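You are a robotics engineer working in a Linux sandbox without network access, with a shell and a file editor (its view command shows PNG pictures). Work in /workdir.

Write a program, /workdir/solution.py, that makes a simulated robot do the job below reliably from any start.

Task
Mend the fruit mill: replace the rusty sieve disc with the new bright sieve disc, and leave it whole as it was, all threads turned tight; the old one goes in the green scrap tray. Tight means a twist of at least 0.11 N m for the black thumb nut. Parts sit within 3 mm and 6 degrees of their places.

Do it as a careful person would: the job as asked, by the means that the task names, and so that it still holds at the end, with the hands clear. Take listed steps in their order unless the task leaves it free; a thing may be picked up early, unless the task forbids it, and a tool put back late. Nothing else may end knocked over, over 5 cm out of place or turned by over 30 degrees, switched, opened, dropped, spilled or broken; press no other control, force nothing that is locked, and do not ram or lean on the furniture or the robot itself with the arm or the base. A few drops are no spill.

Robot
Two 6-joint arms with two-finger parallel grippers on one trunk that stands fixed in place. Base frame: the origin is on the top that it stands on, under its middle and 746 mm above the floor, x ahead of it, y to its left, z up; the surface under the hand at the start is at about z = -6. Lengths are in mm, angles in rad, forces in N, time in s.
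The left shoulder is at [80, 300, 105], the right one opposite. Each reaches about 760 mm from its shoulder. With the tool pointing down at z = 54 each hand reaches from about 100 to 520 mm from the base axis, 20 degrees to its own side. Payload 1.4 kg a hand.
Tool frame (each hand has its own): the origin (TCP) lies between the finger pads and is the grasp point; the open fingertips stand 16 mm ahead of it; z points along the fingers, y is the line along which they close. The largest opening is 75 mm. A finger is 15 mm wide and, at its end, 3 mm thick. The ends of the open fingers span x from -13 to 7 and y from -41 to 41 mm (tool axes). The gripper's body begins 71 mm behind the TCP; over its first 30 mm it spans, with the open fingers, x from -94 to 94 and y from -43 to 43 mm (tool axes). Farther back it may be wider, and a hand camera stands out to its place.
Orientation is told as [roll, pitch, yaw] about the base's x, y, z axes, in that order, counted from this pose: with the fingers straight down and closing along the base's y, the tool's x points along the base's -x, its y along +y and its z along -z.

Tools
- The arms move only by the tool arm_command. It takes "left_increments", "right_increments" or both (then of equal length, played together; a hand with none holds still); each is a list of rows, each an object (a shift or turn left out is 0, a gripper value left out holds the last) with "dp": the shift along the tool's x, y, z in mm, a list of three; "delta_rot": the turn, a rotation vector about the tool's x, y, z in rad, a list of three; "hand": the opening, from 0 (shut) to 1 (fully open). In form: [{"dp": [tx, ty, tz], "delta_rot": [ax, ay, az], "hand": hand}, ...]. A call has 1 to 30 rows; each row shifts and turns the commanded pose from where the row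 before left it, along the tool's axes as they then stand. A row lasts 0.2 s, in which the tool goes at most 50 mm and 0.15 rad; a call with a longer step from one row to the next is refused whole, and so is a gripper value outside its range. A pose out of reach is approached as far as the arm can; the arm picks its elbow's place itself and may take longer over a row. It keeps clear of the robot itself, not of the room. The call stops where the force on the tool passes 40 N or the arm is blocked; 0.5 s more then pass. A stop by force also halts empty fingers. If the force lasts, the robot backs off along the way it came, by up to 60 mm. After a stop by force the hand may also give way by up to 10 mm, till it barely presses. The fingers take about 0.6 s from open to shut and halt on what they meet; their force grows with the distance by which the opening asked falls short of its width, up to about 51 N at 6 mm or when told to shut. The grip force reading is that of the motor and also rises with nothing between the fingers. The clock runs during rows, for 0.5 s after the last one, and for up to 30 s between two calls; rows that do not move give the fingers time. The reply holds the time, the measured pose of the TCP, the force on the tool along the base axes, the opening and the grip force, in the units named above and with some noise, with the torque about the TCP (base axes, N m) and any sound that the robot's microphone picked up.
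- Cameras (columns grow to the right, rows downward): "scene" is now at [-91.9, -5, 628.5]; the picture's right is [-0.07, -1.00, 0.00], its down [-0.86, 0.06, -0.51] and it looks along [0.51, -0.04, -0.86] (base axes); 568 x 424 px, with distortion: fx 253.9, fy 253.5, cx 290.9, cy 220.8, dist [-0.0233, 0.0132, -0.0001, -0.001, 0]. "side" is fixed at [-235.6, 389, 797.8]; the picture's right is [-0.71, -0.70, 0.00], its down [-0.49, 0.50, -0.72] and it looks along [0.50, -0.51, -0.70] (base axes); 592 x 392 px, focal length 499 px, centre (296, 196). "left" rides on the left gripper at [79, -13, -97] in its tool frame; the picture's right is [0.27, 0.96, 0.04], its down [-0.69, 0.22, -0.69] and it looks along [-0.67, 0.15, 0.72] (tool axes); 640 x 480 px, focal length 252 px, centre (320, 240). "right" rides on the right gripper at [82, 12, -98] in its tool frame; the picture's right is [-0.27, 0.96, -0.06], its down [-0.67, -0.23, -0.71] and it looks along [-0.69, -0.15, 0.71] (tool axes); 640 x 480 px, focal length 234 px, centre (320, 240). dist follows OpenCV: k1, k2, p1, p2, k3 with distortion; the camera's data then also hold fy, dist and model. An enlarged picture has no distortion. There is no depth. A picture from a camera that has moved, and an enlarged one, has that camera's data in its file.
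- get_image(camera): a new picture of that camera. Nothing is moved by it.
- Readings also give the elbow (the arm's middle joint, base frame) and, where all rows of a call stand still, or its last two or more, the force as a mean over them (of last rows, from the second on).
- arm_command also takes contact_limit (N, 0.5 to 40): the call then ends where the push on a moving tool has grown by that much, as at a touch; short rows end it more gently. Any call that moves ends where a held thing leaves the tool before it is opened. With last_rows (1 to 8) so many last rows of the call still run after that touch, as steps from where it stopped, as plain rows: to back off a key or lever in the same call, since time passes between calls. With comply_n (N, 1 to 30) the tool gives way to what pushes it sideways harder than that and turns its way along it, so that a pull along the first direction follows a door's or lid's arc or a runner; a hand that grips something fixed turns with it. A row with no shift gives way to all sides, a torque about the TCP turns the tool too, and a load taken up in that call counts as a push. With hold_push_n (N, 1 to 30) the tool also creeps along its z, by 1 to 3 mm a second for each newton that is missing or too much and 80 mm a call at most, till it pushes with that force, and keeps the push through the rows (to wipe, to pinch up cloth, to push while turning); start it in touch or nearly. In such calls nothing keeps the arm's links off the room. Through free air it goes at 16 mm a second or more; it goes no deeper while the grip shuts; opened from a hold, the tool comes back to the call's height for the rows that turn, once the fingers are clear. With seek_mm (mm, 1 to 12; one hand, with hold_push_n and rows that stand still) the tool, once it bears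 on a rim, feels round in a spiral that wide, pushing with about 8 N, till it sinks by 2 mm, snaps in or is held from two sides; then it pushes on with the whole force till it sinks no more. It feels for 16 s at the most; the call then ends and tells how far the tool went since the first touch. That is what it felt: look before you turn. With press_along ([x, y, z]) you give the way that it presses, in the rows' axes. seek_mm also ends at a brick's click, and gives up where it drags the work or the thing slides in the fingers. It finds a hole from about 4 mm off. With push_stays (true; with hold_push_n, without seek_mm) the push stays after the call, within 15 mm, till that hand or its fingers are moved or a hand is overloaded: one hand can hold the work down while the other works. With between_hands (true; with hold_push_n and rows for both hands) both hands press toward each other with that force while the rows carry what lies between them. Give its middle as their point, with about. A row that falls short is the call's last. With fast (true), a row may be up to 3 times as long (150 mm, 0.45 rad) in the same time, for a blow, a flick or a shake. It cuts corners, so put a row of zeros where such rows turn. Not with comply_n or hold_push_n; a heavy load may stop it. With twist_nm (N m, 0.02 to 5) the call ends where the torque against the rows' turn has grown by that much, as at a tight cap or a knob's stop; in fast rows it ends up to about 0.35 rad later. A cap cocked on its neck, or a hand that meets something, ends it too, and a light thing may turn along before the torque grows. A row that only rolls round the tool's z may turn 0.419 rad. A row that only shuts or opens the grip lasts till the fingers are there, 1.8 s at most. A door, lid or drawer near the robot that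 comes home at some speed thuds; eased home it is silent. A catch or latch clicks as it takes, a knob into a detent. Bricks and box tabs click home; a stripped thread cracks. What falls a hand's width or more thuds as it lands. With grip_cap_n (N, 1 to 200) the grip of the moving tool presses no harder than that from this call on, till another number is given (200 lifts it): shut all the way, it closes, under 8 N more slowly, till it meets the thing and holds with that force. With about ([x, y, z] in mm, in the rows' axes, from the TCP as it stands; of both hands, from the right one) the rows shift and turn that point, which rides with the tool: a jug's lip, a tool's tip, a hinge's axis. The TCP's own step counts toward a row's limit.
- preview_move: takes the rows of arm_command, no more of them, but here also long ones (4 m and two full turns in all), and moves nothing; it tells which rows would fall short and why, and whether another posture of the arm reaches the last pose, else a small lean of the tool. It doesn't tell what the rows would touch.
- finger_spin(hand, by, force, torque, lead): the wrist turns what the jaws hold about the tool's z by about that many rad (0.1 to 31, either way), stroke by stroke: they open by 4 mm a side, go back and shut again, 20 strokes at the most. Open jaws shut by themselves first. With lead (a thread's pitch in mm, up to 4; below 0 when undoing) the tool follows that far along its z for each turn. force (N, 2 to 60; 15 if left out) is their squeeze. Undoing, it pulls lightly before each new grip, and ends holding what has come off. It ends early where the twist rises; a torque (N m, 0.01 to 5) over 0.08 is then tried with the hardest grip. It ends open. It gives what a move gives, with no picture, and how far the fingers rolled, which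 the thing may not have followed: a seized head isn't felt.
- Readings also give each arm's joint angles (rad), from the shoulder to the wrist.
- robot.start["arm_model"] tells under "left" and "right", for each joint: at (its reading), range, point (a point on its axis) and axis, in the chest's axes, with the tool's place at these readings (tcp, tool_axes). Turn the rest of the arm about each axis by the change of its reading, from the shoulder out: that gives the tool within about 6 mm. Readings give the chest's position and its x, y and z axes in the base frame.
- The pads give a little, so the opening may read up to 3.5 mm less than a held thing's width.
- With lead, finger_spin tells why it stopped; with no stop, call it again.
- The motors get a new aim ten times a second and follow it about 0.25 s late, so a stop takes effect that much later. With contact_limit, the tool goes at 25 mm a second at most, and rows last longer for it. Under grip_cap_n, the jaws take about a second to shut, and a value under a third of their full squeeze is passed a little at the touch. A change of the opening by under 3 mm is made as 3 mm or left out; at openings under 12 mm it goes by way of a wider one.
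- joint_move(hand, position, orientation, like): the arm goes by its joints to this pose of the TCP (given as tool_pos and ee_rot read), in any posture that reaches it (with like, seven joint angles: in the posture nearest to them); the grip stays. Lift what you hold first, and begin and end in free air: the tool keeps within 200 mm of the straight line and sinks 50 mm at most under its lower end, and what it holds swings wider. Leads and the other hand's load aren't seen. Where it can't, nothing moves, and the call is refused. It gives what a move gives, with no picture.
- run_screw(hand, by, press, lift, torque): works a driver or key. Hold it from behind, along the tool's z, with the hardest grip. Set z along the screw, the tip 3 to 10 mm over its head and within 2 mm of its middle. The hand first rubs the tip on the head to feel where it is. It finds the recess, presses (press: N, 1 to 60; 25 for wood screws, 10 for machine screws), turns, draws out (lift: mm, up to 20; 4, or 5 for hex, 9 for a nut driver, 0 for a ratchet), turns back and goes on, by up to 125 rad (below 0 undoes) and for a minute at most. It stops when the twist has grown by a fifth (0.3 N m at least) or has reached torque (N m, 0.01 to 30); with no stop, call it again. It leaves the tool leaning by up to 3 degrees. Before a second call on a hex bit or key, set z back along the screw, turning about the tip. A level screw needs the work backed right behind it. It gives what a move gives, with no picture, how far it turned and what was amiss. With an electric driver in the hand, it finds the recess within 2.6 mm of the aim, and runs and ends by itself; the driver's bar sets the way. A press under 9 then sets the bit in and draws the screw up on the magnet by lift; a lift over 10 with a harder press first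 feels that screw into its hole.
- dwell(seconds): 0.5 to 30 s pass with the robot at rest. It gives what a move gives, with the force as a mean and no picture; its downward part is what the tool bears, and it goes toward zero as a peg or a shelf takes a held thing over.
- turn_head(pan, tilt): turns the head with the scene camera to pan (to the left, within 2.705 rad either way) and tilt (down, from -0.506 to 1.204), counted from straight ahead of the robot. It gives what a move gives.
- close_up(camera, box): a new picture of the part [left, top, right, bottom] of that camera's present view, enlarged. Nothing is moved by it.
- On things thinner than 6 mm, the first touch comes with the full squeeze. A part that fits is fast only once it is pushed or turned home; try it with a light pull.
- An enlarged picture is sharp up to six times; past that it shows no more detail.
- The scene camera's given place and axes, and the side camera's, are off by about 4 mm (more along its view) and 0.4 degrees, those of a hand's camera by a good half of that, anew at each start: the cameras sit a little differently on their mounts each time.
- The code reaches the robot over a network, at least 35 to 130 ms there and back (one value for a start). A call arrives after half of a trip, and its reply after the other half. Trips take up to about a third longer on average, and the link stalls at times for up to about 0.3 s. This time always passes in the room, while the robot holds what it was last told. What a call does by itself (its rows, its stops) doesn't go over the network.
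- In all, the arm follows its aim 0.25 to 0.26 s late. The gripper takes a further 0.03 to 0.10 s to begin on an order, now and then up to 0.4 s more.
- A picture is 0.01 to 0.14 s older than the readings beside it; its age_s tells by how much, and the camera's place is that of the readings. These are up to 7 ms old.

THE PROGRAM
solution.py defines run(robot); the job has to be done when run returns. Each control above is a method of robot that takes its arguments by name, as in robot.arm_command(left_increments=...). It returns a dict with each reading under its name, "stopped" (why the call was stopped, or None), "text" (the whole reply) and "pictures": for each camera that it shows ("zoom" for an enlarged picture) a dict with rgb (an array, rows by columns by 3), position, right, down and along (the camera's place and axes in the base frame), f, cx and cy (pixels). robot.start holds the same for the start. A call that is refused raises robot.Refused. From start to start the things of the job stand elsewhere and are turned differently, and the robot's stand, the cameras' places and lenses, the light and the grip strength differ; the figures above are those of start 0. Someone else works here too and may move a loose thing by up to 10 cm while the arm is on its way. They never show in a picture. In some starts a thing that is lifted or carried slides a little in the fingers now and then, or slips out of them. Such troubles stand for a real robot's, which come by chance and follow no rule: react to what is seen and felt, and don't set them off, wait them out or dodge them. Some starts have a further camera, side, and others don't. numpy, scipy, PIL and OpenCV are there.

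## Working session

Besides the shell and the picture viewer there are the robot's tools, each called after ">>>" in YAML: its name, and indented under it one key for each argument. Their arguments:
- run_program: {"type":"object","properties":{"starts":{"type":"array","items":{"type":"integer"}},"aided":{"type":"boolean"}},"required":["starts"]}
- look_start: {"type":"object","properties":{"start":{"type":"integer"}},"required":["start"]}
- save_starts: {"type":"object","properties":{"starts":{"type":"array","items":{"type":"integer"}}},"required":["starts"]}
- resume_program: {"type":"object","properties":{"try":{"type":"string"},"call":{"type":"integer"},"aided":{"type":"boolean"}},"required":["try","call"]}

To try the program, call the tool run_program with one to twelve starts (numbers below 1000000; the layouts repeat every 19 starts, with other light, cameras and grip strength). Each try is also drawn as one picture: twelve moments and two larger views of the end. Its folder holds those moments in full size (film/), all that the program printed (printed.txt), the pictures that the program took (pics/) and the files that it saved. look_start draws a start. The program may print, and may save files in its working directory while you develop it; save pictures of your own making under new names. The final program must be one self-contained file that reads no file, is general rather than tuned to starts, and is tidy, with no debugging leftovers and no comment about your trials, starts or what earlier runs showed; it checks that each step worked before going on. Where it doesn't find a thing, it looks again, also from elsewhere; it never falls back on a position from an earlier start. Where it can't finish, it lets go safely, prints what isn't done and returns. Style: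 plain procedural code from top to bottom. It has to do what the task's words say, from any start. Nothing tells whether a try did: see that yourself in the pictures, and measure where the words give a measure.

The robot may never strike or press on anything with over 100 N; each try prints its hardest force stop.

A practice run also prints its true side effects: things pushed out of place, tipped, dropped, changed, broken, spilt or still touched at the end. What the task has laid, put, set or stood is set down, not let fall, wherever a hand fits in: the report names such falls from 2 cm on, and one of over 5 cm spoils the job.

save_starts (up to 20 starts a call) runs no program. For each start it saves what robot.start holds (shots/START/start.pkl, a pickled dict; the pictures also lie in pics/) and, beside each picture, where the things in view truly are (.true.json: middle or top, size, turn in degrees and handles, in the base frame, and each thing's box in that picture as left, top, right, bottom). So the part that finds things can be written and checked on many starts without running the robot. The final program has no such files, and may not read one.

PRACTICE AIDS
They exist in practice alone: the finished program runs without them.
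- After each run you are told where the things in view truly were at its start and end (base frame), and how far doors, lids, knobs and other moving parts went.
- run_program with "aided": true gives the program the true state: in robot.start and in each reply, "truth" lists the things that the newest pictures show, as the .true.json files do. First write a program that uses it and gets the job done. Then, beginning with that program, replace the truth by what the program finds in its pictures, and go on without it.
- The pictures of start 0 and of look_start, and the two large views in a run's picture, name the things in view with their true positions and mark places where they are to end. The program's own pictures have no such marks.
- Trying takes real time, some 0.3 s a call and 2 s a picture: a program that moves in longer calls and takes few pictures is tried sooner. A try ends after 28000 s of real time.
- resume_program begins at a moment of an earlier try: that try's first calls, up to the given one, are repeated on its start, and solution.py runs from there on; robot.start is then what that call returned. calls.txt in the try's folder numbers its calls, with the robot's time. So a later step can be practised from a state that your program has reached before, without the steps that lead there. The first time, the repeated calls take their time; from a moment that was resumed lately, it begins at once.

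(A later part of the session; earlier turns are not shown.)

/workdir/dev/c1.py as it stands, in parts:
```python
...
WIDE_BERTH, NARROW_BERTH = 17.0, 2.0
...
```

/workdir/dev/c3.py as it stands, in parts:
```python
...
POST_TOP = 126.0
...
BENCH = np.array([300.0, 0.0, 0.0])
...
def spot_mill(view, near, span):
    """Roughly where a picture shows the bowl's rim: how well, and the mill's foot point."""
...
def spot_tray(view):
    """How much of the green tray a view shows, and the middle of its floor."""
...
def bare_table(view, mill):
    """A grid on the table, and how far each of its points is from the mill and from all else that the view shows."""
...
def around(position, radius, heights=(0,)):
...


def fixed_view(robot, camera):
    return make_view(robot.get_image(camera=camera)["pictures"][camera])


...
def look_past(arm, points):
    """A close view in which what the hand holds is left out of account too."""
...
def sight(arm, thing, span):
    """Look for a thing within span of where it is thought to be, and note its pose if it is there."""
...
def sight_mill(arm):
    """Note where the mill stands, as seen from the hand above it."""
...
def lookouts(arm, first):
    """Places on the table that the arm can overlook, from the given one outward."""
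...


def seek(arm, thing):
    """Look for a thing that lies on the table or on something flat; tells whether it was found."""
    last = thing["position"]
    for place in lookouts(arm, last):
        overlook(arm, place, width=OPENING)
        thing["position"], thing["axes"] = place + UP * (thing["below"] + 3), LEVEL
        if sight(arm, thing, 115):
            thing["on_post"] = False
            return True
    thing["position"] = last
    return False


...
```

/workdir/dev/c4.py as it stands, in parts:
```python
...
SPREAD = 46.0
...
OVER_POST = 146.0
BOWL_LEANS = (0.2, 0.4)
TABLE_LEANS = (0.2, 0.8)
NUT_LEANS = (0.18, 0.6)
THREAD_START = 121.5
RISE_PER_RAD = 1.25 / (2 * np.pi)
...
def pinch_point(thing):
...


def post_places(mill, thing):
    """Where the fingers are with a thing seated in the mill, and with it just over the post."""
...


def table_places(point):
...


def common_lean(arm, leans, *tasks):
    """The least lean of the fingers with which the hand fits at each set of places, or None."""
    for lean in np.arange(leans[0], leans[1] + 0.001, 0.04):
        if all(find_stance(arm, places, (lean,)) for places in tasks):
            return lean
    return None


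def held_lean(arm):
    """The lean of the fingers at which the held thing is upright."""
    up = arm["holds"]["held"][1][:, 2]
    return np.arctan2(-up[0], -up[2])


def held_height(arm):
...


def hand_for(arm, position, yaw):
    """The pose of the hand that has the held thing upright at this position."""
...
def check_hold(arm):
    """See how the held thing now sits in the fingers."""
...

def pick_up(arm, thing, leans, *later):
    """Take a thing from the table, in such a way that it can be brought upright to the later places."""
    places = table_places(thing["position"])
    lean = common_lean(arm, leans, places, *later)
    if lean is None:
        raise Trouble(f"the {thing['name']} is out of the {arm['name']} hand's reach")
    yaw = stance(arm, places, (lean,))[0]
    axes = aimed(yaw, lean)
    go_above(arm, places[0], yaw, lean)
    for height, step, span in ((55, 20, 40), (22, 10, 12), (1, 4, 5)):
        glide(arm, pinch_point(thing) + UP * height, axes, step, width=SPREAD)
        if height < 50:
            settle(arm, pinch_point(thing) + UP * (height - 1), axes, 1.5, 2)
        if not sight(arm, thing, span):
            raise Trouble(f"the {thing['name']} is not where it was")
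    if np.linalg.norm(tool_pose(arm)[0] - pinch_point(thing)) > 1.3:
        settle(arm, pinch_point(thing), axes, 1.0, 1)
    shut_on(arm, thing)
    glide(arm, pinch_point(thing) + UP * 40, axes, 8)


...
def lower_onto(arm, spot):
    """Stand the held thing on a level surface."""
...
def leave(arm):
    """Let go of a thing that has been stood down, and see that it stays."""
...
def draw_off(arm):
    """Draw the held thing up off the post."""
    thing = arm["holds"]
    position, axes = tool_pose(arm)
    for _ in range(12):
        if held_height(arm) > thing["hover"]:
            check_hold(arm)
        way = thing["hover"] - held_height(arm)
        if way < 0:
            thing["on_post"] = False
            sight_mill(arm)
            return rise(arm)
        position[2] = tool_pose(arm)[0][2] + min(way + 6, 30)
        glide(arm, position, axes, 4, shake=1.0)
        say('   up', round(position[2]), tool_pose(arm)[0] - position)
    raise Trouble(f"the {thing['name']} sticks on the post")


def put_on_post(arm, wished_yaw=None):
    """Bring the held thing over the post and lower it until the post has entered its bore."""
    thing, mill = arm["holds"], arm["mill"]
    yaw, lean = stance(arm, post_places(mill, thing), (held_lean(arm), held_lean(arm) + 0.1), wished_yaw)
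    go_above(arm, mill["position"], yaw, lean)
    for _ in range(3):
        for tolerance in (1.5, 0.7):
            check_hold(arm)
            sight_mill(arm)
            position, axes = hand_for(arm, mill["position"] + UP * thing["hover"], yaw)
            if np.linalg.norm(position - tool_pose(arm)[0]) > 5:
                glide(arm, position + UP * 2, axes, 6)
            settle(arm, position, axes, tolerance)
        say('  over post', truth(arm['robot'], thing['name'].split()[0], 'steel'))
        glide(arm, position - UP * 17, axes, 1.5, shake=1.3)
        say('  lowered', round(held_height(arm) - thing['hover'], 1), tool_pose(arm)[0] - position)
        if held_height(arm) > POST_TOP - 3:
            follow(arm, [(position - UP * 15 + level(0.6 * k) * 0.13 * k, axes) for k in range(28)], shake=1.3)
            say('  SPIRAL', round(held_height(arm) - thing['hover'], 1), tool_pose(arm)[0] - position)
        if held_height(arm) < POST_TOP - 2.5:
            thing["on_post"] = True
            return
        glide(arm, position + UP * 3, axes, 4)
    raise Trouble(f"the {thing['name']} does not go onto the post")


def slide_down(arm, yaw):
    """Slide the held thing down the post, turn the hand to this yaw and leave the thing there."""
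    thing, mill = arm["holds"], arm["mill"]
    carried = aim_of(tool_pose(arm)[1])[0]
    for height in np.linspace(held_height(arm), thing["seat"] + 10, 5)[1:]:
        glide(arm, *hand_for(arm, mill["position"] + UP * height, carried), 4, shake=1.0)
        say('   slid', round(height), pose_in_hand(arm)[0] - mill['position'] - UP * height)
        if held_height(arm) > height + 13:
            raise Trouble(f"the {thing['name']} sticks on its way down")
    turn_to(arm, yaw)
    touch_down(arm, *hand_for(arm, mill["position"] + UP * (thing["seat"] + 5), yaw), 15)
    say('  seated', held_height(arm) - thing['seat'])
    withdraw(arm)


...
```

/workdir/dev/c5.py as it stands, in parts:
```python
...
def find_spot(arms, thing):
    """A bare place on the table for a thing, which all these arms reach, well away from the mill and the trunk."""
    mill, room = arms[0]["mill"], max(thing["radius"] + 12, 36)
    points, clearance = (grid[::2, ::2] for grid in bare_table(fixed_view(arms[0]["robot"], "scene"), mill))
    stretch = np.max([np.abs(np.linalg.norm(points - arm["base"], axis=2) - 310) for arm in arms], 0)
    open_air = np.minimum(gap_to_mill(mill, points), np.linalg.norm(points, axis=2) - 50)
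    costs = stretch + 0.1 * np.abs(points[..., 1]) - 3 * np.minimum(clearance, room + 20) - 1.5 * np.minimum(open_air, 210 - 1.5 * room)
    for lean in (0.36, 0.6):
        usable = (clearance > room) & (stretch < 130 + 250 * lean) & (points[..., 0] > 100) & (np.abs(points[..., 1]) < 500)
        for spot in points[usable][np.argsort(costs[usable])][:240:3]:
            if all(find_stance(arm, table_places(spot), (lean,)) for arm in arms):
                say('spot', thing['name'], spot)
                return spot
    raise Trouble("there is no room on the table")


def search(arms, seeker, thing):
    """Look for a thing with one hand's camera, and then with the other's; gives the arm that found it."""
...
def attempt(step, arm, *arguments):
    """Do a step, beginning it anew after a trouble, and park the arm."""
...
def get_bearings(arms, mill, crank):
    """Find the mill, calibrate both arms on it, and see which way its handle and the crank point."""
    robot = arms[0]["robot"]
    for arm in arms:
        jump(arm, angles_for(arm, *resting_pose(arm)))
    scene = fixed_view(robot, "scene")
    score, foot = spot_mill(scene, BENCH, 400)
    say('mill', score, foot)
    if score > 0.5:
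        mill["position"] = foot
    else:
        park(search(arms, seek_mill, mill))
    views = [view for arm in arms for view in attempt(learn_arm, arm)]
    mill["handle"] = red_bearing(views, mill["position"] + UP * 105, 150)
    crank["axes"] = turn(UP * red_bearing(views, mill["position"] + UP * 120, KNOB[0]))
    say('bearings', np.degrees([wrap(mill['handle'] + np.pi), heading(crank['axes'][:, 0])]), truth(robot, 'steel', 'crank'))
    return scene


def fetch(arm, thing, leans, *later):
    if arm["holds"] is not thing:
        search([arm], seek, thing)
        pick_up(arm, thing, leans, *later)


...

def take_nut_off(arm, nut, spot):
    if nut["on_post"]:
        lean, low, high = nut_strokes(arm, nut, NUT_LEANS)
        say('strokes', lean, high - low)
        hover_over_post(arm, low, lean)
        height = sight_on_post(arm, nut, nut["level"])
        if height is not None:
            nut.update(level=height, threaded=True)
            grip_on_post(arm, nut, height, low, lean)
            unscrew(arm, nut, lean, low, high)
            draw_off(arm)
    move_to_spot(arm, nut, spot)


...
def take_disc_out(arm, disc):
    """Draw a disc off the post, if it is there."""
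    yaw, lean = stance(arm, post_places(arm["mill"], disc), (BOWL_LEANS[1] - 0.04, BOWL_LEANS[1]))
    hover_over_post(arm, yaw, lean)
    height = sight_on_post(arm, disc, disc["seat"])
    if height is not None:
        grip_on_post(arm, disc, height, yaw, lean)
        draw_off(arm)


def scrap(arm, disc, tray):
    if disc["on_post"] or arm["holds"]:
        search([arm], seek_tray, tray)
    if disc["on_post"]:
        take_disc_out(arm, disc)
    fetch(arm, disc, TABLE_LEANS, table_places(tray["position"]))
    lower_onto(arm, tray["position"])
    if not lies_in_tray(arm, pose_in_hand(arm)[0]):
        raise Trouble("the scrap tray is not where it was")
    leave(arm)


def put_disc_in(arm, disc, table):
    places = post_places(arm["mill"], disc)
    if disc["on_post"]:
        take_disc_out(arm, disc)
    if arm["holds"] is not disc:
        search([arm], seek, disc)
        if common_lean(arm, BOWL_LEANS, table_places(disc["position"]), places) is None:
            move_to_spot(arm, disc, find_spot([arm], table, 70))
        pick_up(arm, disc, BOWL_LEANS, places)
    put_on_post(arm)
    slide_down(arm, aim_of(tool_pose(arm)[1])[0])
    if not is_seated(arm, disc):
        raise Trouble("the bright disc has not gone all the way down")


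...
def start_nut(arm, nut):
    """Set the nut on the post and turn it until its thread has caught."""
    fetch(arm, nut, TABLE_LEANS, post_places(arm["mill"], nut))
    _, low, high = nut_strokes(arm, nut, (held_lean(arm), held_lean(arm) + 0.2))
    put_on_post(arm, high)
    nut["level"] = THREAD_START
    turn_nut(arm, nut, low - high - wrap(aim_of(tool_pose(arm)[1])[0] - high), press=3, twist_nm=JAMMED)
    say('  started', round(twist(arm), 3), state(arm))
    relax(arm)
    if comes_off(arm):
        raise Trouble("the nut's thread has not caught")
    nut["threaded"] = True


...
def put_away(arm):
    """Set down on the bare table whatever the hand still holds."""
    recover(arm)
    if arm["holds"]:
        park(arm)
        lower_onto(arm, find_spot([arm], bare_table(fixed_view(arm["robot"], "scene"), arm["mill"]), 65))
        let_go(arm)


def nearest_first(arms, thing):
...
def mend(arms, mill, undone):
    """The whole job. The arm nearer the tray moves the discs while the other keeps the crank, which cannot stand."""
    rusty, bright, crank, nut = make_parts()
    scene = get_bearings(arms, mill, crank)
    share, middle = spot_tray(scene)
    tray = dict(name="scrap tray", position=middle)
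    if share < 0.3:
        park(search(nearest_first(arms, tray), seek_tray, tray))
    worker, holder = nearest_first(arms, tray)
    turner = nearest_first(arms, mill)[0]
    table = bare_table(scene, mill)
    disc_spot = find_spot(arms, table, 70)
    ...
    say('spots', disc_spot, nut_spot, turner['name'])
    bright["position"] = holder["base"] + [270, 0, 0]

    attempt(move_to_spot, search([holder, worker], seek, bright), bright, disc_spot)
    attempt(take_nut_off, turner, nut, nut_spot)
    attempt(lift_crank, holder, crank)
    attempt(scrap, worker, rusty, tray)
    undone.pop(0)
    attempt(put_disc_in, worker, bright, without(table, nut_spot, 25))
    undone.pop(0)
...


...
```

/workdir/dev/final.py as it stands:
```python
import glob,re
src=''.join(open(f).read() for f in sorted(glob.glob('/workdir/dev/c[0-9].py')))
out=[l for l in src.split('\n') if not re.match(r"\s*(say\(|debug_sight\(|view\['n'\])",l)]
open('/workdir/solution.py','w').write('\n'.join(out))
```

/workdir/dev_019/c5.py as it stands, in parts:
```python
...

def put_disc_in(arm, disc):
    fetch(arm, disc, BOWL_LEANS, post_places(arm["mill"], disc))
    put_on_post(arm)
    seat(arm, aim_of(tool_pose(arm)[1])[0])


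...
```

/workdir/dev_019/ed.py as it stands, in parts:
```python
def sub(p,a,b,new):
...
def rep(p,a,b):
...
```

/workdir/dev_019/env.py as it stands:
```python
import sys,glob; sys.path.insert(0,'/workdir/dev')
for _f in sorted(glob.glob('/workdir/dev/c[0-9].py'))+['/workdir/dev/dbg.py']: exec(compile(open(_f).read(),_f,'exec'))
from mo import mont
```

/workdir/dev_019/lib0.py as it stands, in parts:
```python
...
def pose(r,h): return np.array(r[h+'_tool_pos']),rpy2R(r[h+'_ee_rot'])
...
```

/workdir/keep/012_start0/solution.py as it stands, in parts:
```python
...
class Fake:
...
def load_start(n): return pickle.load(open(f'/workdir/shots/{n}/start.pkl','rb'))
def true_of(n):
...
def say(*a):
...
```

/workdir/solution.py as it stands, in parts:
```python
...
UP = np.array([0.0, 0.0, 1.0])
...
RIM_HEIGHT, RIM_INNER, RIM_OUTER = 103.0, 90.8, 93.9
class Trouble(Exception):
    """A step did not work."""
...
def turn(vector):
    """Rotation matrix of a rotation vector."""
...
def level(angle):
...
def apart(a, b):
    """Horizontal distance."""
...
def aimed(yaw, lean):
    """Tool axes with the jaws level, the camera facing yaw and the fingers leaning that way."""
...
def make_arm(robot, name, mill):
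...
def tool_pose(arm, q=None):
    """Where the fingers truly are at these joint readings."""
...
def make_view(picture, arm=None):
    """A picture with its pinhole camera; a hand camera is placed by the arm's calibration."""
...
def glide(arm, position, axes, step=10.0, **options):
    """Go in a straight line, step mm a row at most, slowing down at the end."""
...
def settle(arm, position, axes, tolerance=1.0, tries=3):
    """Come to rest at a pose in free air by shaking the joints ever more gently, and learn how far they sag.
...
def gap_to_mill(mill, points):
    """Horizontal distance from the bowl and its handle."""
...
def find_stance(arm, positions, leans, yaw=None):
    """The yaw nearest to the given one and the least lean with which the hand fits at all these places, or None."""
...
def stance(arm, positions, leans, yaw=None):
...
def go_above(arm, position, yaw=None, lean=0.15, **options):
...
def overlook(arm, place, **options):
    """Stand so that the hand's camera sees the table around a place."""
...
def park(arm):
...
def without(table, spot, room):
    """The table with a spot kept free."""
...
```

View /workdir/dev/z.png

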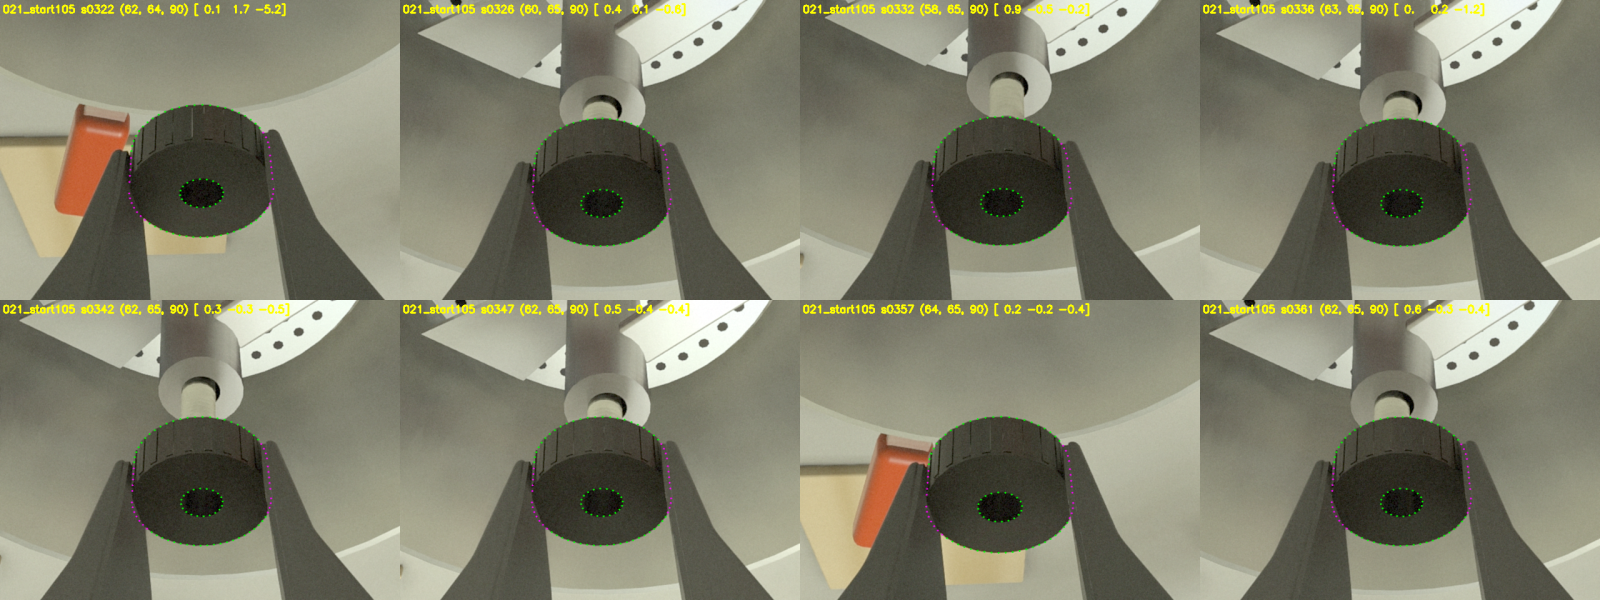

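```bash
cd /workdir; python3 - <<'E'
exec(open('/workdir/dev/ed.py').read())
sub('c4.py','def put_on_post','def slide_down','''def aim_at_post(arm, yaw, aside, tolerance):
    """Look at the held thing and the mill, and bring the thing to rest just over the post; gives the hand's pose."""
    check_hold(arm)
    sight_mill(arm)
    position, axes = hand_for(arm, arm["mill"]["position"] + UP * arm["holds"]["hover"] + aside, yaw)
    if np.linalg.norm(position - tool_pose(arm)[0]) > 5:
        glide(arm, position + UP * 2, axes, 6)
    settle(arm, position, axes, tolerance)
    return position, axes


def put_on_post(arm, wished_yaw=None):
    """Lower the held thing until the post has entered its bore, trying ever wider of the aim if it lands on top."""
    thing, mill = arm["holds"], arm["mill"]
    yaw, lean = stance(arm, post_places(mill, thing), (held_lean(arm), held_lean(arm) + 0.1), wished_yaw)
    go_above(arm, mill["position"], yaw, lean)
    aim_at_post(arm, yaw, 0, 1.5)
    for tried in range(10):
        position, axes = aim_at_post(arm, yaw, level(2.4 * tried) * np.sqrt(tried), 0.7)
        glide(arm, position - UP * 17, axes, 1.5, shake=1.3)
        say('  lowered', round(held_height(arm) - thing['hover'], 1), tool_pose(arm)[0] - position + level(2.4 * tried) * np.sqrt(tried))
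        if held_height(arm) < POST_TOP - 2.5:
            thing["on_post"] = True
            return
        glide(arm, position + UP * 4, axes, 4, shake=1.0)
    raise Trouble(f"the {thing['name']} does not go onto the post")


''')
rep('c4.py','''        position[2] = tool_pose(arm)[0][2] + min(way + 6, 30)
''','''        height = tool_pose(arm)[0][2]
        position[2] = min(max(height + way + 6, position[2] + 3), height + 30)
''')
sub('c4.py','def pick_up','    if np.linalg.norm(tool_pose(arm)[0] - pinch_point(thing)) > 1.3','''def grip_stance(arm, thing, later):
    """A yaw and lean for taking a thing from the table so that it can be brought upright to the later places."""
    places = table_places(thing["position"])
    for planned in (arm, dict(arm, berth=NARROW_BERTH)):
        for lean in np.arange(LEAST_LEAN, TABLE_LEAN + 0.001, 0.04):
            found = find_stance(planned, later, (lean,)) and find_stance(planned, places, (lean,))
            if found:
                return found
    raise Trouble(f"the {thing['name']} is out of the {arm['name']} hand's reach")


def pick_up(arm, thing, later):
    """Take a thing from the table, looking at it again at each stage of the way down."""
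    place = thing["position"]
    yaw, lean = grip_stance(arm, thing, later)
    axes = aimed(yaw, lean)
    go_above(arm, place, yaw, lean)
    for height, step, span in ((55, 20, 40), (22, 10, 12), (1, 4, 5)):
        glide(arm, pinch_point(thing) + UP * height, axes, step, width=SPREAD)
        if height < 50:
            settle(arm, pinch_point(thing) + UP * (height - 1), axes, 1.5, 2)
        if not sight(arm, thing, span) or apart(thing["position"], place) > 25:
            raise Trouble(f"the {thing['name']} is not where it was")
''')
sub('c4.py','def common_lean','def held_lean','')
rep('c4.py','''BOWL_LEANS = (0.2, 0.4)
TABLE_LEANS = (0.2, 0.8)
NUT_LEANS = (0.18, 0.6)
''','''LEAST_LEAN, BOWL_LEAN, TABLE_LEAN = 0.2, 0.4, 0.72
NUT_LEANS = (0.18, 0.6)
''')
sub('c5.py','def fetch','def take_nut_off','''def fetch(arm, thing, later, most_lean=np.inf):
    """Get a thing into the hand. One that could only be gripped at too great a lean is set down nearer and taken anew."""
    if arm["holds"] is not thing:
        search([arm], seek, thing)
        pick_up(arm, thing, later)
    if held_lean(arm) > most_lean + 0.03:
        park(arm)
        lower_onto(arm, find_spot([arm], thing))
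        leave(arm)
        pick_up(arm, thing, later)


def move_to_spot(arm, thing, spot):
    fetch(arm, thing, table_places(spot))
    lower_onto(arm, spot)
    leave(arm)


''')
rep('c5.py','(BOWL_LEANS[1] - 0.04, BOWL_LEANS[1])','(BOWL_LEAN - 0.04, BOWL_LEAN)')
rep('c5.py','fetch(arm, disc, TABLE_LEANS, table_places(tray["position"]))','fetch(arm, disc, table_places(tray["position"]))')
sub('c5.py','def put_disc_in','    put_on_post(arm)\n','''def put_disc_in(arm, disc):
    if disc["on_post"]:
        take_disc_out(arm, disc)
    fetch(arm, disc, post_places(arm["mill"], disc), BOWL_LEAN)
''')
rep('c5.py','fetch(arm, nut, TABLE_LEANS, post_places(arm["mill"], nut))','fetch(arm, nut, post_places(arm["mill"], nut), NUT_LEANS[1] - 0.1)')
rep('c5.py','''    stretch = np.max([np.abs(np.linalg.norm(points - arm["base"], axis=2) - 310) for arm in arms], 0)
    open_air = np.minimum(gap_to_mill(mill, points), np.linalg.norm(points, axis=2) - 50)
    costs = stretch + 0.1 * np.abs(points[..., 1]) - 3 * np.minimum(clearance, room + 20) - 1.5 * np.minimum(open_air, 210 - 1.5 * room)
''','''    reaches = np.array([np.linalg.norm(points - arm["base"], axis=2) for arm in arms])
    stretch = np.abs(reaches - 310).max(0)
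    open_air = np.min([gap_to_mill(mill, points), np.linalg.norm(points, axis=2) - 50, reaches.min(0) - 110], 0)
    costs = stretch + 0.2 * np.abs(points[..., 1])
    costs -= 3 * np.minimum(clearance, room + 20) + 1.5 * np.minimum(open_air, 210 - 1.5 * room)
''')
rep('c5.py','well away from the mill and the trunk','well away from the mill and the robot')
sub('c5.py','    table = bare_table(scene, mill)','    attempt(lift_crank, holder','''    bright["position"] = holder["base"] + [270, 0, 0]

    handover = find_spot(arms, bright)
    attempt(move_to_spot, search([holder, worker], seek, bright), bright, handover)
    attempt(take_nut_off, turner, nut, find_spot([turner], nut))
''')
rep('c5.py','attempt(put_disc_in, worker, bright, without(table, nut_spot, 25))','attempt(put_disc_in, worker, bright)')
for f in ('c3.py','c5.py'):
    s=open('dev/'+f).read()
    s=s.replace('''def fixed_view(robot, camera):
    return make_view(robot.get_image(camera=camera)["pictures"][camera])''','''def scene_view(robot):
    return make_view(robot.get_image(camera="scene")["pictures"]["scene"])''').replace('fixed_view(robot, "scene")','scene_view(robot)')
    s=s.replace('find_spot([arm], bare_table(fixed_view(arm["robot"], "scene"), arm["mill"]), 65)','find_spot([arm], arm["holds"])').replace('fixed_view(arm["robot"], "scene")','scene_view(arm["robot"])')
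    open('dev/'+f,'w').write(s)
E
python3 dev/final.py; python3 dev/lint.py solution.py v | grep -v "unused local"; sed -n '/- the job/,$p' solution.py | head -120
```

```text
undefined fixed_view in find_spot
unused {'run'}
# ---------------------------------------------------------------- the job

def make_parts():
    disc = dict(fit=fit_disc, radius=58, height=14, below=4.2, grip=8.3, width=20.3, squeeze=200, seat=38.2, hover=POST_TOP + 9.2)
    parts = [dict(disc, name="rusty disc", rusty=True), dict(disc, name="bright disc", rusty=False),
             dict(name="crank", fit=fit_crank, radius=62, height=86, below=13, grip=36, width=20.8, squeeze=200, seat=52,
                  hover=POST_TOP + 5),
             dict(name="nut", fit=fit_nut, radius=16, height=14, below=0, grip=8, width=26.7, squeeze=25, seat=114,
                  hover=POST_TOP + 5, level=115, idle_twists=[0.1])]
    return [dict(part, held=None, axes=LEVEL, on_post=part["name"] != "bright disc", threaded=part["name"] == "nut")
            for part in parts]


def find_spot(arms, thing):
    """A bare place on the table for a thing, which all these arms reach, well away from the mill and the robot."""
    mill, room = arms[0]["mill"], max(thing["radius"] + 12, 36)
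    points, clearance = (grid[::2, ::2] for grid in bare_table(fixed_view(arms[0]["robot"], "scene"), mill))
    reaches = np.array([np.linalg.norm(points - arm["base"], axis=2) for arm in arms])
    stretch = np.abs(reaches - 310).max(0)
    open_air = np.min([gap_to_mill(mill, points), np.linalg.norm(points, axis=2) - 50, reaches.min(0) - 110], 0)
    costs = stretch + 0.2 * np.abs(points[..., 1])
    costs -= 3 * np.minimum(clearance, room + 20) + 1.5 * np.minimum(open_air, 210 - 1.5 * room)
    for lean in (0.36, 0.6):
        usable = (clearance > room) & (stretch < 130 + 250 * lean) & (points[..., 0] > 100) & (np.abs(points[..., 1]) < 500)
        for spot in points[usable][np.argsort(costs[usable])][:240:3]:
            if all(find_stance(arm, table_places(spot), (lean,)) for arm in arms):
                return spot
    raise Trouble("there is no room on the table")


def search(arms, seeker, thing):
    """Look for a thing with one hand's camera, and then with the other's; gives the arm that found it."""
    for arm in arms:
        if seeker(arm, thing):
            return arm
        park(arm)
    raise Trouble(f"the {thing['name']} is not to be found")


def recover(arm):
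    """After a trouble: keep hold only of what can be carried, and go clear."""
    thing = arm["holds"]
    relax(arm)
    if not thing or thing["threaded"] or not has_width_of(arm, thing):
        let_go(arm)
    elif thing["on_post"]:
        draw_off(arm)
    rise(arm)
    if arm["mill"]["lost"]:
        search([arm], seek_mill, arm["mill"])


def attempt(step, arm, *arguments):
    """Do a step, beginning it anew after a trouble, and park the arm."""
    for tried in range(6):
        try:
            if tried:
                recover(arm)
            result = step(arm, *arguments)
            park(arm)
            return result
        except (Trouble, arm["robot"].Refused) as trouble:
            print(f"Trouble: {trouble}.")
    raise Trouble("six tries have failed")


def learn_arm(arm):
    """Calibrate an arm and its camera on the mill; gives the views that it took."""
    measured = find_fingers(arm)
    views = survey_mill(arm)
    if not measured:
        find_fingers(arm)
    calibrate(arm, views)
    return views


def get_bearings(arms, mill, crank):
    """Find the mill, calibrate both arms on it, and see which way its handle and the crank point."""
    robot = arms[0]["robot"]
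    for arm in arms:
        jump(arm, angles_for(arm, *resting_pose(arm)))
    scene = scene_view(robot)
    score, foot = spot_mill(scene, BENCH, 400)
    if score > 0.5:
        mill["position"] = foot
    else:
        park(search(arms, seek_mill, mill))
    views = [view for arm in arms for view in attempt(learn_arm, arm)]
    mill["handle"] = red_bearing(views, mill["position"] + UP * 105, 150)
    crank["axes"] = turn(UP * red_bearing(views, mill["position"] + UP * 120, KNOB[0]))
    return scene


def fetch(arm, thing, later, most_lean=np.inf):
    """Get a thing into the hand. One that could only be gripped at too great a lean is set down nearer and taken anew."""
    if arm["holds"] is not thing:
        search([arm], seek, thing)
        pick_up(arm, thing, later)
    if held_lean(arm) > most_lean + 0.03:
        park(arm)
        lower_onto(arm, find_spot([arm], thing))
        leave(arm)
        pick_up(arm, thing, later)


def move_to_spot(arm, thing, spot):
    fetch(arm, thing, table_places(spot))
    lower_onto(arm, spot)
    leave(arm)


def take_nut_off(arm, nut, spot):
    if nut["on_post"]:
        lean, low, high = nut_strokes(arm, nut, NUT_LEANS)
        hover_over_post(arm, low, lean)
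        height = sight_on_post(arm, nut, nut["level"])
        if height is not None:
            nut.update(level=height, threaded=True)
            grip_on_post(arm, nut, height, low, lean)
            unscrew(arm, nut, lean, low, high)
```

```bash
cd /workdir; python3 - <<'E'
exec(open('/workdir/dev/ed.py').read())
sub('c5.py','def find_spot','    reaches = np.array','''def best_spot(view, arms, room):
    """A bare place in a view, with this much room round it, that all these arms reach, or None.
    Places well away from the mill and the robot are preferred."""
    mill = arms[0]["mill"]
    points, clearance = (grid[::2, ::2] for grid in bare_table(view, mill))
''')
rep('c5.py','''                say('spot', thing['name'], spot)
                return spot
    raise Trouble("there is no room on the table")
''','''                say('spot', room, spot)
                return spot
    return None


def find_spot(arms, thing):
    """A place to set a thing down, by the scene camera or else by a hand's. The arms are parked before and after."""
    arm, room = arms[0], max(thing["radius"] + 12, 36)
    spot = best_spot(scene_view(arm["robot"]), arms, room)
    if spot is not None:
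        return spot
    for place in lookouts(arm, BENCH):
        overlook(arm, place)
        spot = best_spot(look_past(arm, around(place, 400)), arms, room - 10)
        if spot is not None:
            park(arm)
            return spot
    raise Trouble("there is no room on the table")
''')
rep('c3.py','''        if sight(arm, thing, 115):
''','''        if sight(arm, thing, 115) and apart(thing["position"], arm["mill"]["position"]) > RIM_OUTER:
''')
E
python3 dev/final.py; python3 dev/lint.py solution.py v | grep -v "unused local"
cat > dev/t21.py <<'E'
exec(open('/workdir/dev/env.py').read())
say=lambda *a:None
ims=[]
for n in map(int,sys.argv[1:]):
    s=load_start(n); T=true_of(n); v=make_view(s['pictures']['scene'])
    sc,c=spot_mill(v,BENCH,400); t=T['black thumb nut']['centre']
    mill=dict(position=c,handle=np.radians(T['steel fruit mill']['yaw'])+np.pi)
    arms=[make_arm(Fake(s),h,mill) for h in('left','right')]
    sh,tp=spot_tray(v); a=best_spot(v,arms,70); b=best_spot(v,nearest_first(arms,mill)[:1],36)
    def gap(p):
        if p is None: return None
        g=[]
        for k in('green scrap tray','sieve board','fruit mill leaflet'):
            if k in T:
                x=T[k]; d=np.abs((p-x['centre'])@turn(UP*np.radians(x['yaw'])))[:2]-np.array(x['size'][:2])/2; g.append(np.linalg.norm(np.maximum(d,0)))
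        return int(min(g))
    bad=sc<0.6 or apart(c,t)>20 or a is None or b is None or gap(a)<65 or gap(b)<30 or (sh>0.3 and apart(tp,T['green scrap tray']['centre'])>40)
    if bad: print(n,round(sc,2),round(apart(c,t)),round(sh,2),round(apart(tp,T['green scrap tray']['centre'])),a,gap(a),b,gap(b))
print('done')
E
```

```text
unused {'run'}
```

>>> save_starts:
  starts: [200,201,202,203,204,205,206,207,208,209,210,211,212,213,214,215,216,217,218,219]

```text
shots/200: start.pkl, pics/000_scene.true.json, pics/000_right.true.json, pics/000_left.true.json, pics/000_side.true.json
shots/201: start.pkl, pics/000_scene.true.json, pics/000_right.true.json, pics/000_left.true.json, pics/000_side.true.json
shots/202: start.pkl, pics/000_scene.true.json, pics/000_right.true.json, pics/000_left.true.json, pics/000_side.true.json
shots/203: start.pkl, pics/000_scene.true.json, pics/000_right.true.json, pics/000_left.true.json, pics/000_side.true.json
shots/204: start.pkl, pics/000_scene.true.json, pics/000_right.true.json, pics/000_left.true.json, pics/000_side.true.json
shots/205: start.pkl, pics/000_scene.true.json, pics/000_right.true.json, pics/000_left.true.json, pics/000_side.true.json
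shots/206: start.pkl, pics/000_scene.true.json, pics/000_right.true.json, pics/000_left.true.json, pics/000_side.true.json
shots/207: start.pkl, pics/000_scene.true.json, pics/000_right.true.json, pics/000_left.true.json, pics/000_side.true.json
shots/208: start.pkl, pics/000_scene.true.json, pics/000_right.true.json, pics/000_left.true.json, pics/000_side.true.json
shots/209: start.pkl, pics/000_scene.true.json, pics/000_right.true.json, pics/000_left.true.json, pics/000_side.true.json
shots/210: start.pkl, pics/000_scene.true.json, pics/000_right.true.json, pics/000_left.true.json, pics/000_side.true.json
shots/211: start.pkl, pics/000_scene.true.json, pics/000_right.true.json, pics/000_left.true.json, pics/000_side.true.json
shots/212: start.pkl, pics/000_scene.true.json, pics/000_right.true.json, pics/000_left.true.json, pics/000_side.true.json
shots/213: start.pkl, pics/000_scene.true.json, pics/000_right.true.json, pics/000_left.true.json, pics/000_side.true.json
shots/214: start.pkl, pics/000_scene.true.json, pics/000_right.true.json, pics/000_left.true.json, pics/000_side.true.json
shots/215: start.pkl, pics/000_scene.true.json, pics/000_right.true.json, pics/000_left.true.json, pics/000_side.true.json
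shots/216: start.pkl, pics/000_scene.true.json, pics/000_right.true.json, pics/000_left.true.json, pics/000_side.true.json
shots/217: start.pkl, pics/000_scene.true.json, pics/000_right.true.json, pics/000_left.true.json, pics/000_side.true.json
shots/218: start.pkl, pics/000_scene.true.json, pics/000_right.true.json, pics/000_left.true.json, pics/000_side.true.json
shots/219: start.pkl, pics/000_scene.true.json, pics/000_right.true.json, pics/000_left.true.json, pics/000_side.true.json
```

>>> save_starts:
  starts: [220,221,222,223,224,225,226,227,228,229,230,231,232,233,234,235,236,237,238,239]

```text
shots/220: start.pkl, pics/000_scene.true.json, pics/000_right.true.json, pics/000_left.true.json, pics/000_side.true.json
shots/221: start.pkl, pics/000_scene.true.json, pics/000_right.true.json, pics/000_left.true.json, pics/000_side.true.json
shots/222: start.pkl, pics/000_scene.true.json, pics/000_right.true.json, pics/000_left.true.json, pics/000_side.true.json
shots/223: start.pkl, pics/000_scene.true.json, pics/000_right.true.json, pics/000_left.true.json, pics/000_side.true.json
shots/224: start.pkl, pics/000_scene.true.json, pics/000_right.true.json, pics/000_left.true.json, pics/000_side.true.json
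shots/225: start.pkl, pics/000_scene.true.json, pics/000_right.true.json, pics/000_left.true.json, pics/000_side.true.json
shots/226: start.pkl, pics/000_scene.true.json, pics/000_right.true.json, pics/000_left.true.json, pics/000_side.true.json
shots/227: start.pkl, pics/000_scene.true.json, pics/000_right.true.json, pics/000_left.true.json, pics/000_side.true.json
shots/228: start.pkl, pics/000_scene.true.json, pics/000_right.true.json, pics/000_left.true.json, pics/000_side.true.json
shots/229: start.pkl, pics/000_scene.true.json, pics/000_right.true.json, pics/000_left.true.json, pics/000_side.true.json
shots/230: start.pkl, pics/000_scene.true.json, pics/000_right.true.json, pics/000_left.true.json, pics/000_side.true.json
shots/231: start.pkl, pics/000_scene.true.json, pics/000_right.true.json, pics/000_left.true.json, pics/000_side.true.json
shots/232: start.pkl, pics/000_scene.true.json, pics/000_right.true.json, pics/000_left.true.json, pics/000_side.true.json
shots/233: start.pkl, pics/000_scene.true.json, pics/000_right.true.json, pics/000_left.true.json, pics/000_side.true.json
shots/234: start.pkl, pics/000_scene.true.json, pics/000_right.true.json, pics/000_left.true.json, pics/000_side.true.json
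shots/235: start.pkl, pics/000_scene.true.json, pics/000_right.true.json, pics/000_left.true.json, pics/000_side.true.json
shots/236: start.pkl, pics/000_scene.true.json, pics/000_right.true.json, pics/000_left.true.json, pics/000_side.true.json
shots/237: start.pkl, pics/000_scene.true.json, pics/000_right.true.json, pics/000_left.true.json, pics/000_side.true.json
shots/238: start.pkl, pics/000_scene.true.json, pics/000_right.true.json, pics/000_left.true.json, pics/000_side.true.json
shots/239: start.pkl, pics/000_scene.true.json, pics/000_right.true.json, pics/000_left.true.json, pics/000_side.true.json
```

>>> save_starts:
  starts: [240,241,242,243,244,245,246,247,248,249,250,251,252,253,254,255,256,257,258,259]

```text
shots/240: start.pkl, pics/000_scene.true.json, pics/000_right.true.json, pics/000_left.true.json, pics/000_side.true.json
shots/241: start.pkl, pics/000_scene.true.json, pics/000_right.true.json, pics/000_left.true.json, pics/000_side.true.json
shots/242: start.pkl, pics/000_scene.true.json, pics/000_right.true.json, pics/000_left.true.json, pics/000_side.true.json
shots/243: start.pkl, pics/000_scene.true.json, pics/000_right.true.json, pics/000_left.true.json, pics/000_side.true.json
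shots/244: start.pkl, pics/000_scene.true.json, pics/000_right.true.json, pics/000_left.true.json, pics/000_side.true.json
shots/245: start.pkl, pics/000_scene.true.json, pics/000_right.true.json, pics/000_left.true.json, pics/000_side.true.json
shots/246: start.pkl, pics/000_scene.true.json, pics/000_right.true.json, pics/000_left.true.json, pics/000_side.true.json
shots/247: start.pkl, pics/000_scene.true.json, pics/000_right.true.json, pics/000_left.true.json, pics/000_side.true.json
shots/248: start.pkl, pics/000_scene.true.json, pics/000_right.true.json, pics/000_left.true.json, pics/000_side.true.json
shots/249: start.pkl, pics/000_scene.true.json, pics/000_right.true.json, pics/000_left.true.json, pics/000_side.true.json
shots/250: start.pkl, pics/000_scene.true.json, pics/000_right.true.json, pics/000_left.true.json, pics/000_side.true.json
shots/251: start.pkl, pics/000_scene.true.json, pics/000_right.true.json, pics/000_left.true.json, pics/000_side.true.json
shots/252: start.pkl, pics/000_scene.true.json, pics/000_right.true.json, pics/000_left.true.json, pics/000_side.true.json
shots/253: start.pkl, pics/000_scene.true.json, pics/000_right.true.json, pics/000_left.true.json, pics/000_side.true.json
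shots/254: start.pkl, pics/000_scene.true.json, pics/000_right.true.json, pics/000_left.true.json, pics/000_side.true.json
shots/255: start.pkl, pics/000_scene.true.json, pics/000_right.true.json, pics/000_left.true.json, pics/000_side.true.json
shots/256: start.pkl, pics/000_scene.true.json, pics/000_right.true.json, pics/000_left.true.json, pics/000_side.true.json
shots/257: start.pkl, pics/000_scene.true.json, pics/000_right.true.json, pics/000_left.true.json, pics/000_side.true.json
shots/258: start.pkl, pics/000_scene.true.json, pics/000_right.true.json, pics/000_left.true.json, pics/000_side.true.json
shots/259: start.pkl, pics/000_scene.true.json, pics/000_right.true.json, pics/000_left.true.json, pics/000_side.true.json
```

```bash
cd /workdir; time python3 dev/t21.py $(seq 0 38) $(seq 200 259)
```

```text
238 0.87 20 0.64 18 [116.  88.   0.] 209 [ 308. -488.    0.] 162
done
real	0m20.774s
user	0m20.456s
sys	0m0.977s
```

```bash
cd /workdir && ls dev | head -80 && cat dev/mk.sh dev/final.py dev/sum.sh && wc -l dev/c*.py solution.py && cat dev/e13.py
```

```text
V0.pkl
V1.pkl
c1.py
c2.py
c3.py
c4.py
c5.py
dbg.py
e1.py
e10.py
e11.py
e12.py
e13.py
e2.py
e3.py
e4.py
e5.py
e6.py
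e7.py
e8.py
e9.py
ed.py
env.py
f1.py
f2.py
f3.py
f4.py
f5.py
final.py
final_v1.py.txt
g1.py
g2.py
kin.py
lib0.py
lint.py
m0.png
m1.png
mk.sh
mo.py
mont.py
old
steps.py
sum.sh
t1.py
t10.py
t11.py
t12.py
t13.py
t14.py
t15.py
t17.py
t18.py
t19.py
t2.py
t20.py
t21.py
t3.py
t4.py
t5.py
t6.py
t7.py
t8.py
t9.py
tab.py
v0.py
vs.py
z.png
#!/bin/sh
cd /workdir; cat dev/c[0-9].py dev/dbg.py dev/steps.py dev/$1.py > solution.py; python3 -m py_compile solution.py && echo built
import glob,re
src=''.join(open(f).read() for f in sorted(glob.glob('/workdir/dev/c[0-9].py')))
out=[l for l in src.split('\n') if not re.match(r"\s*(say\(|debug_sight\(|view\['n'\])",l)]
open('/workdir/solution.py','w').write('\n'.join(out))
#!/bin/bash
cd /workdir
for d in $(ls -d runs/$1_start* | sort -V); do echo "## ${d#runs/} $(grep '^==' $d/out.txt | tail -1) $(grep -h 'crank off by' $d/out.txt | cut -c1-20| tr -d '\n')"; grep -E "RETRY|SPIRAL|SOUND|NOT SEEN|PIN REF|Error|seek mill$2" $d/out.txt | sed 's/\[(.*//; s/  */ /g' | cut -c1-150 | uniq -c | head -${3:-8}; done
   290 dev/c1.py
   222 dev/c2.py
   436 dev/c3.py
   337 dev/c4.py
   298 dev/c5.py
  1547 solution.py
  3130 total
_run=run
def run(robot):
    robot=Counted(robot); _run(robot); say('== end',robot.n,robot.last['time'])
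```

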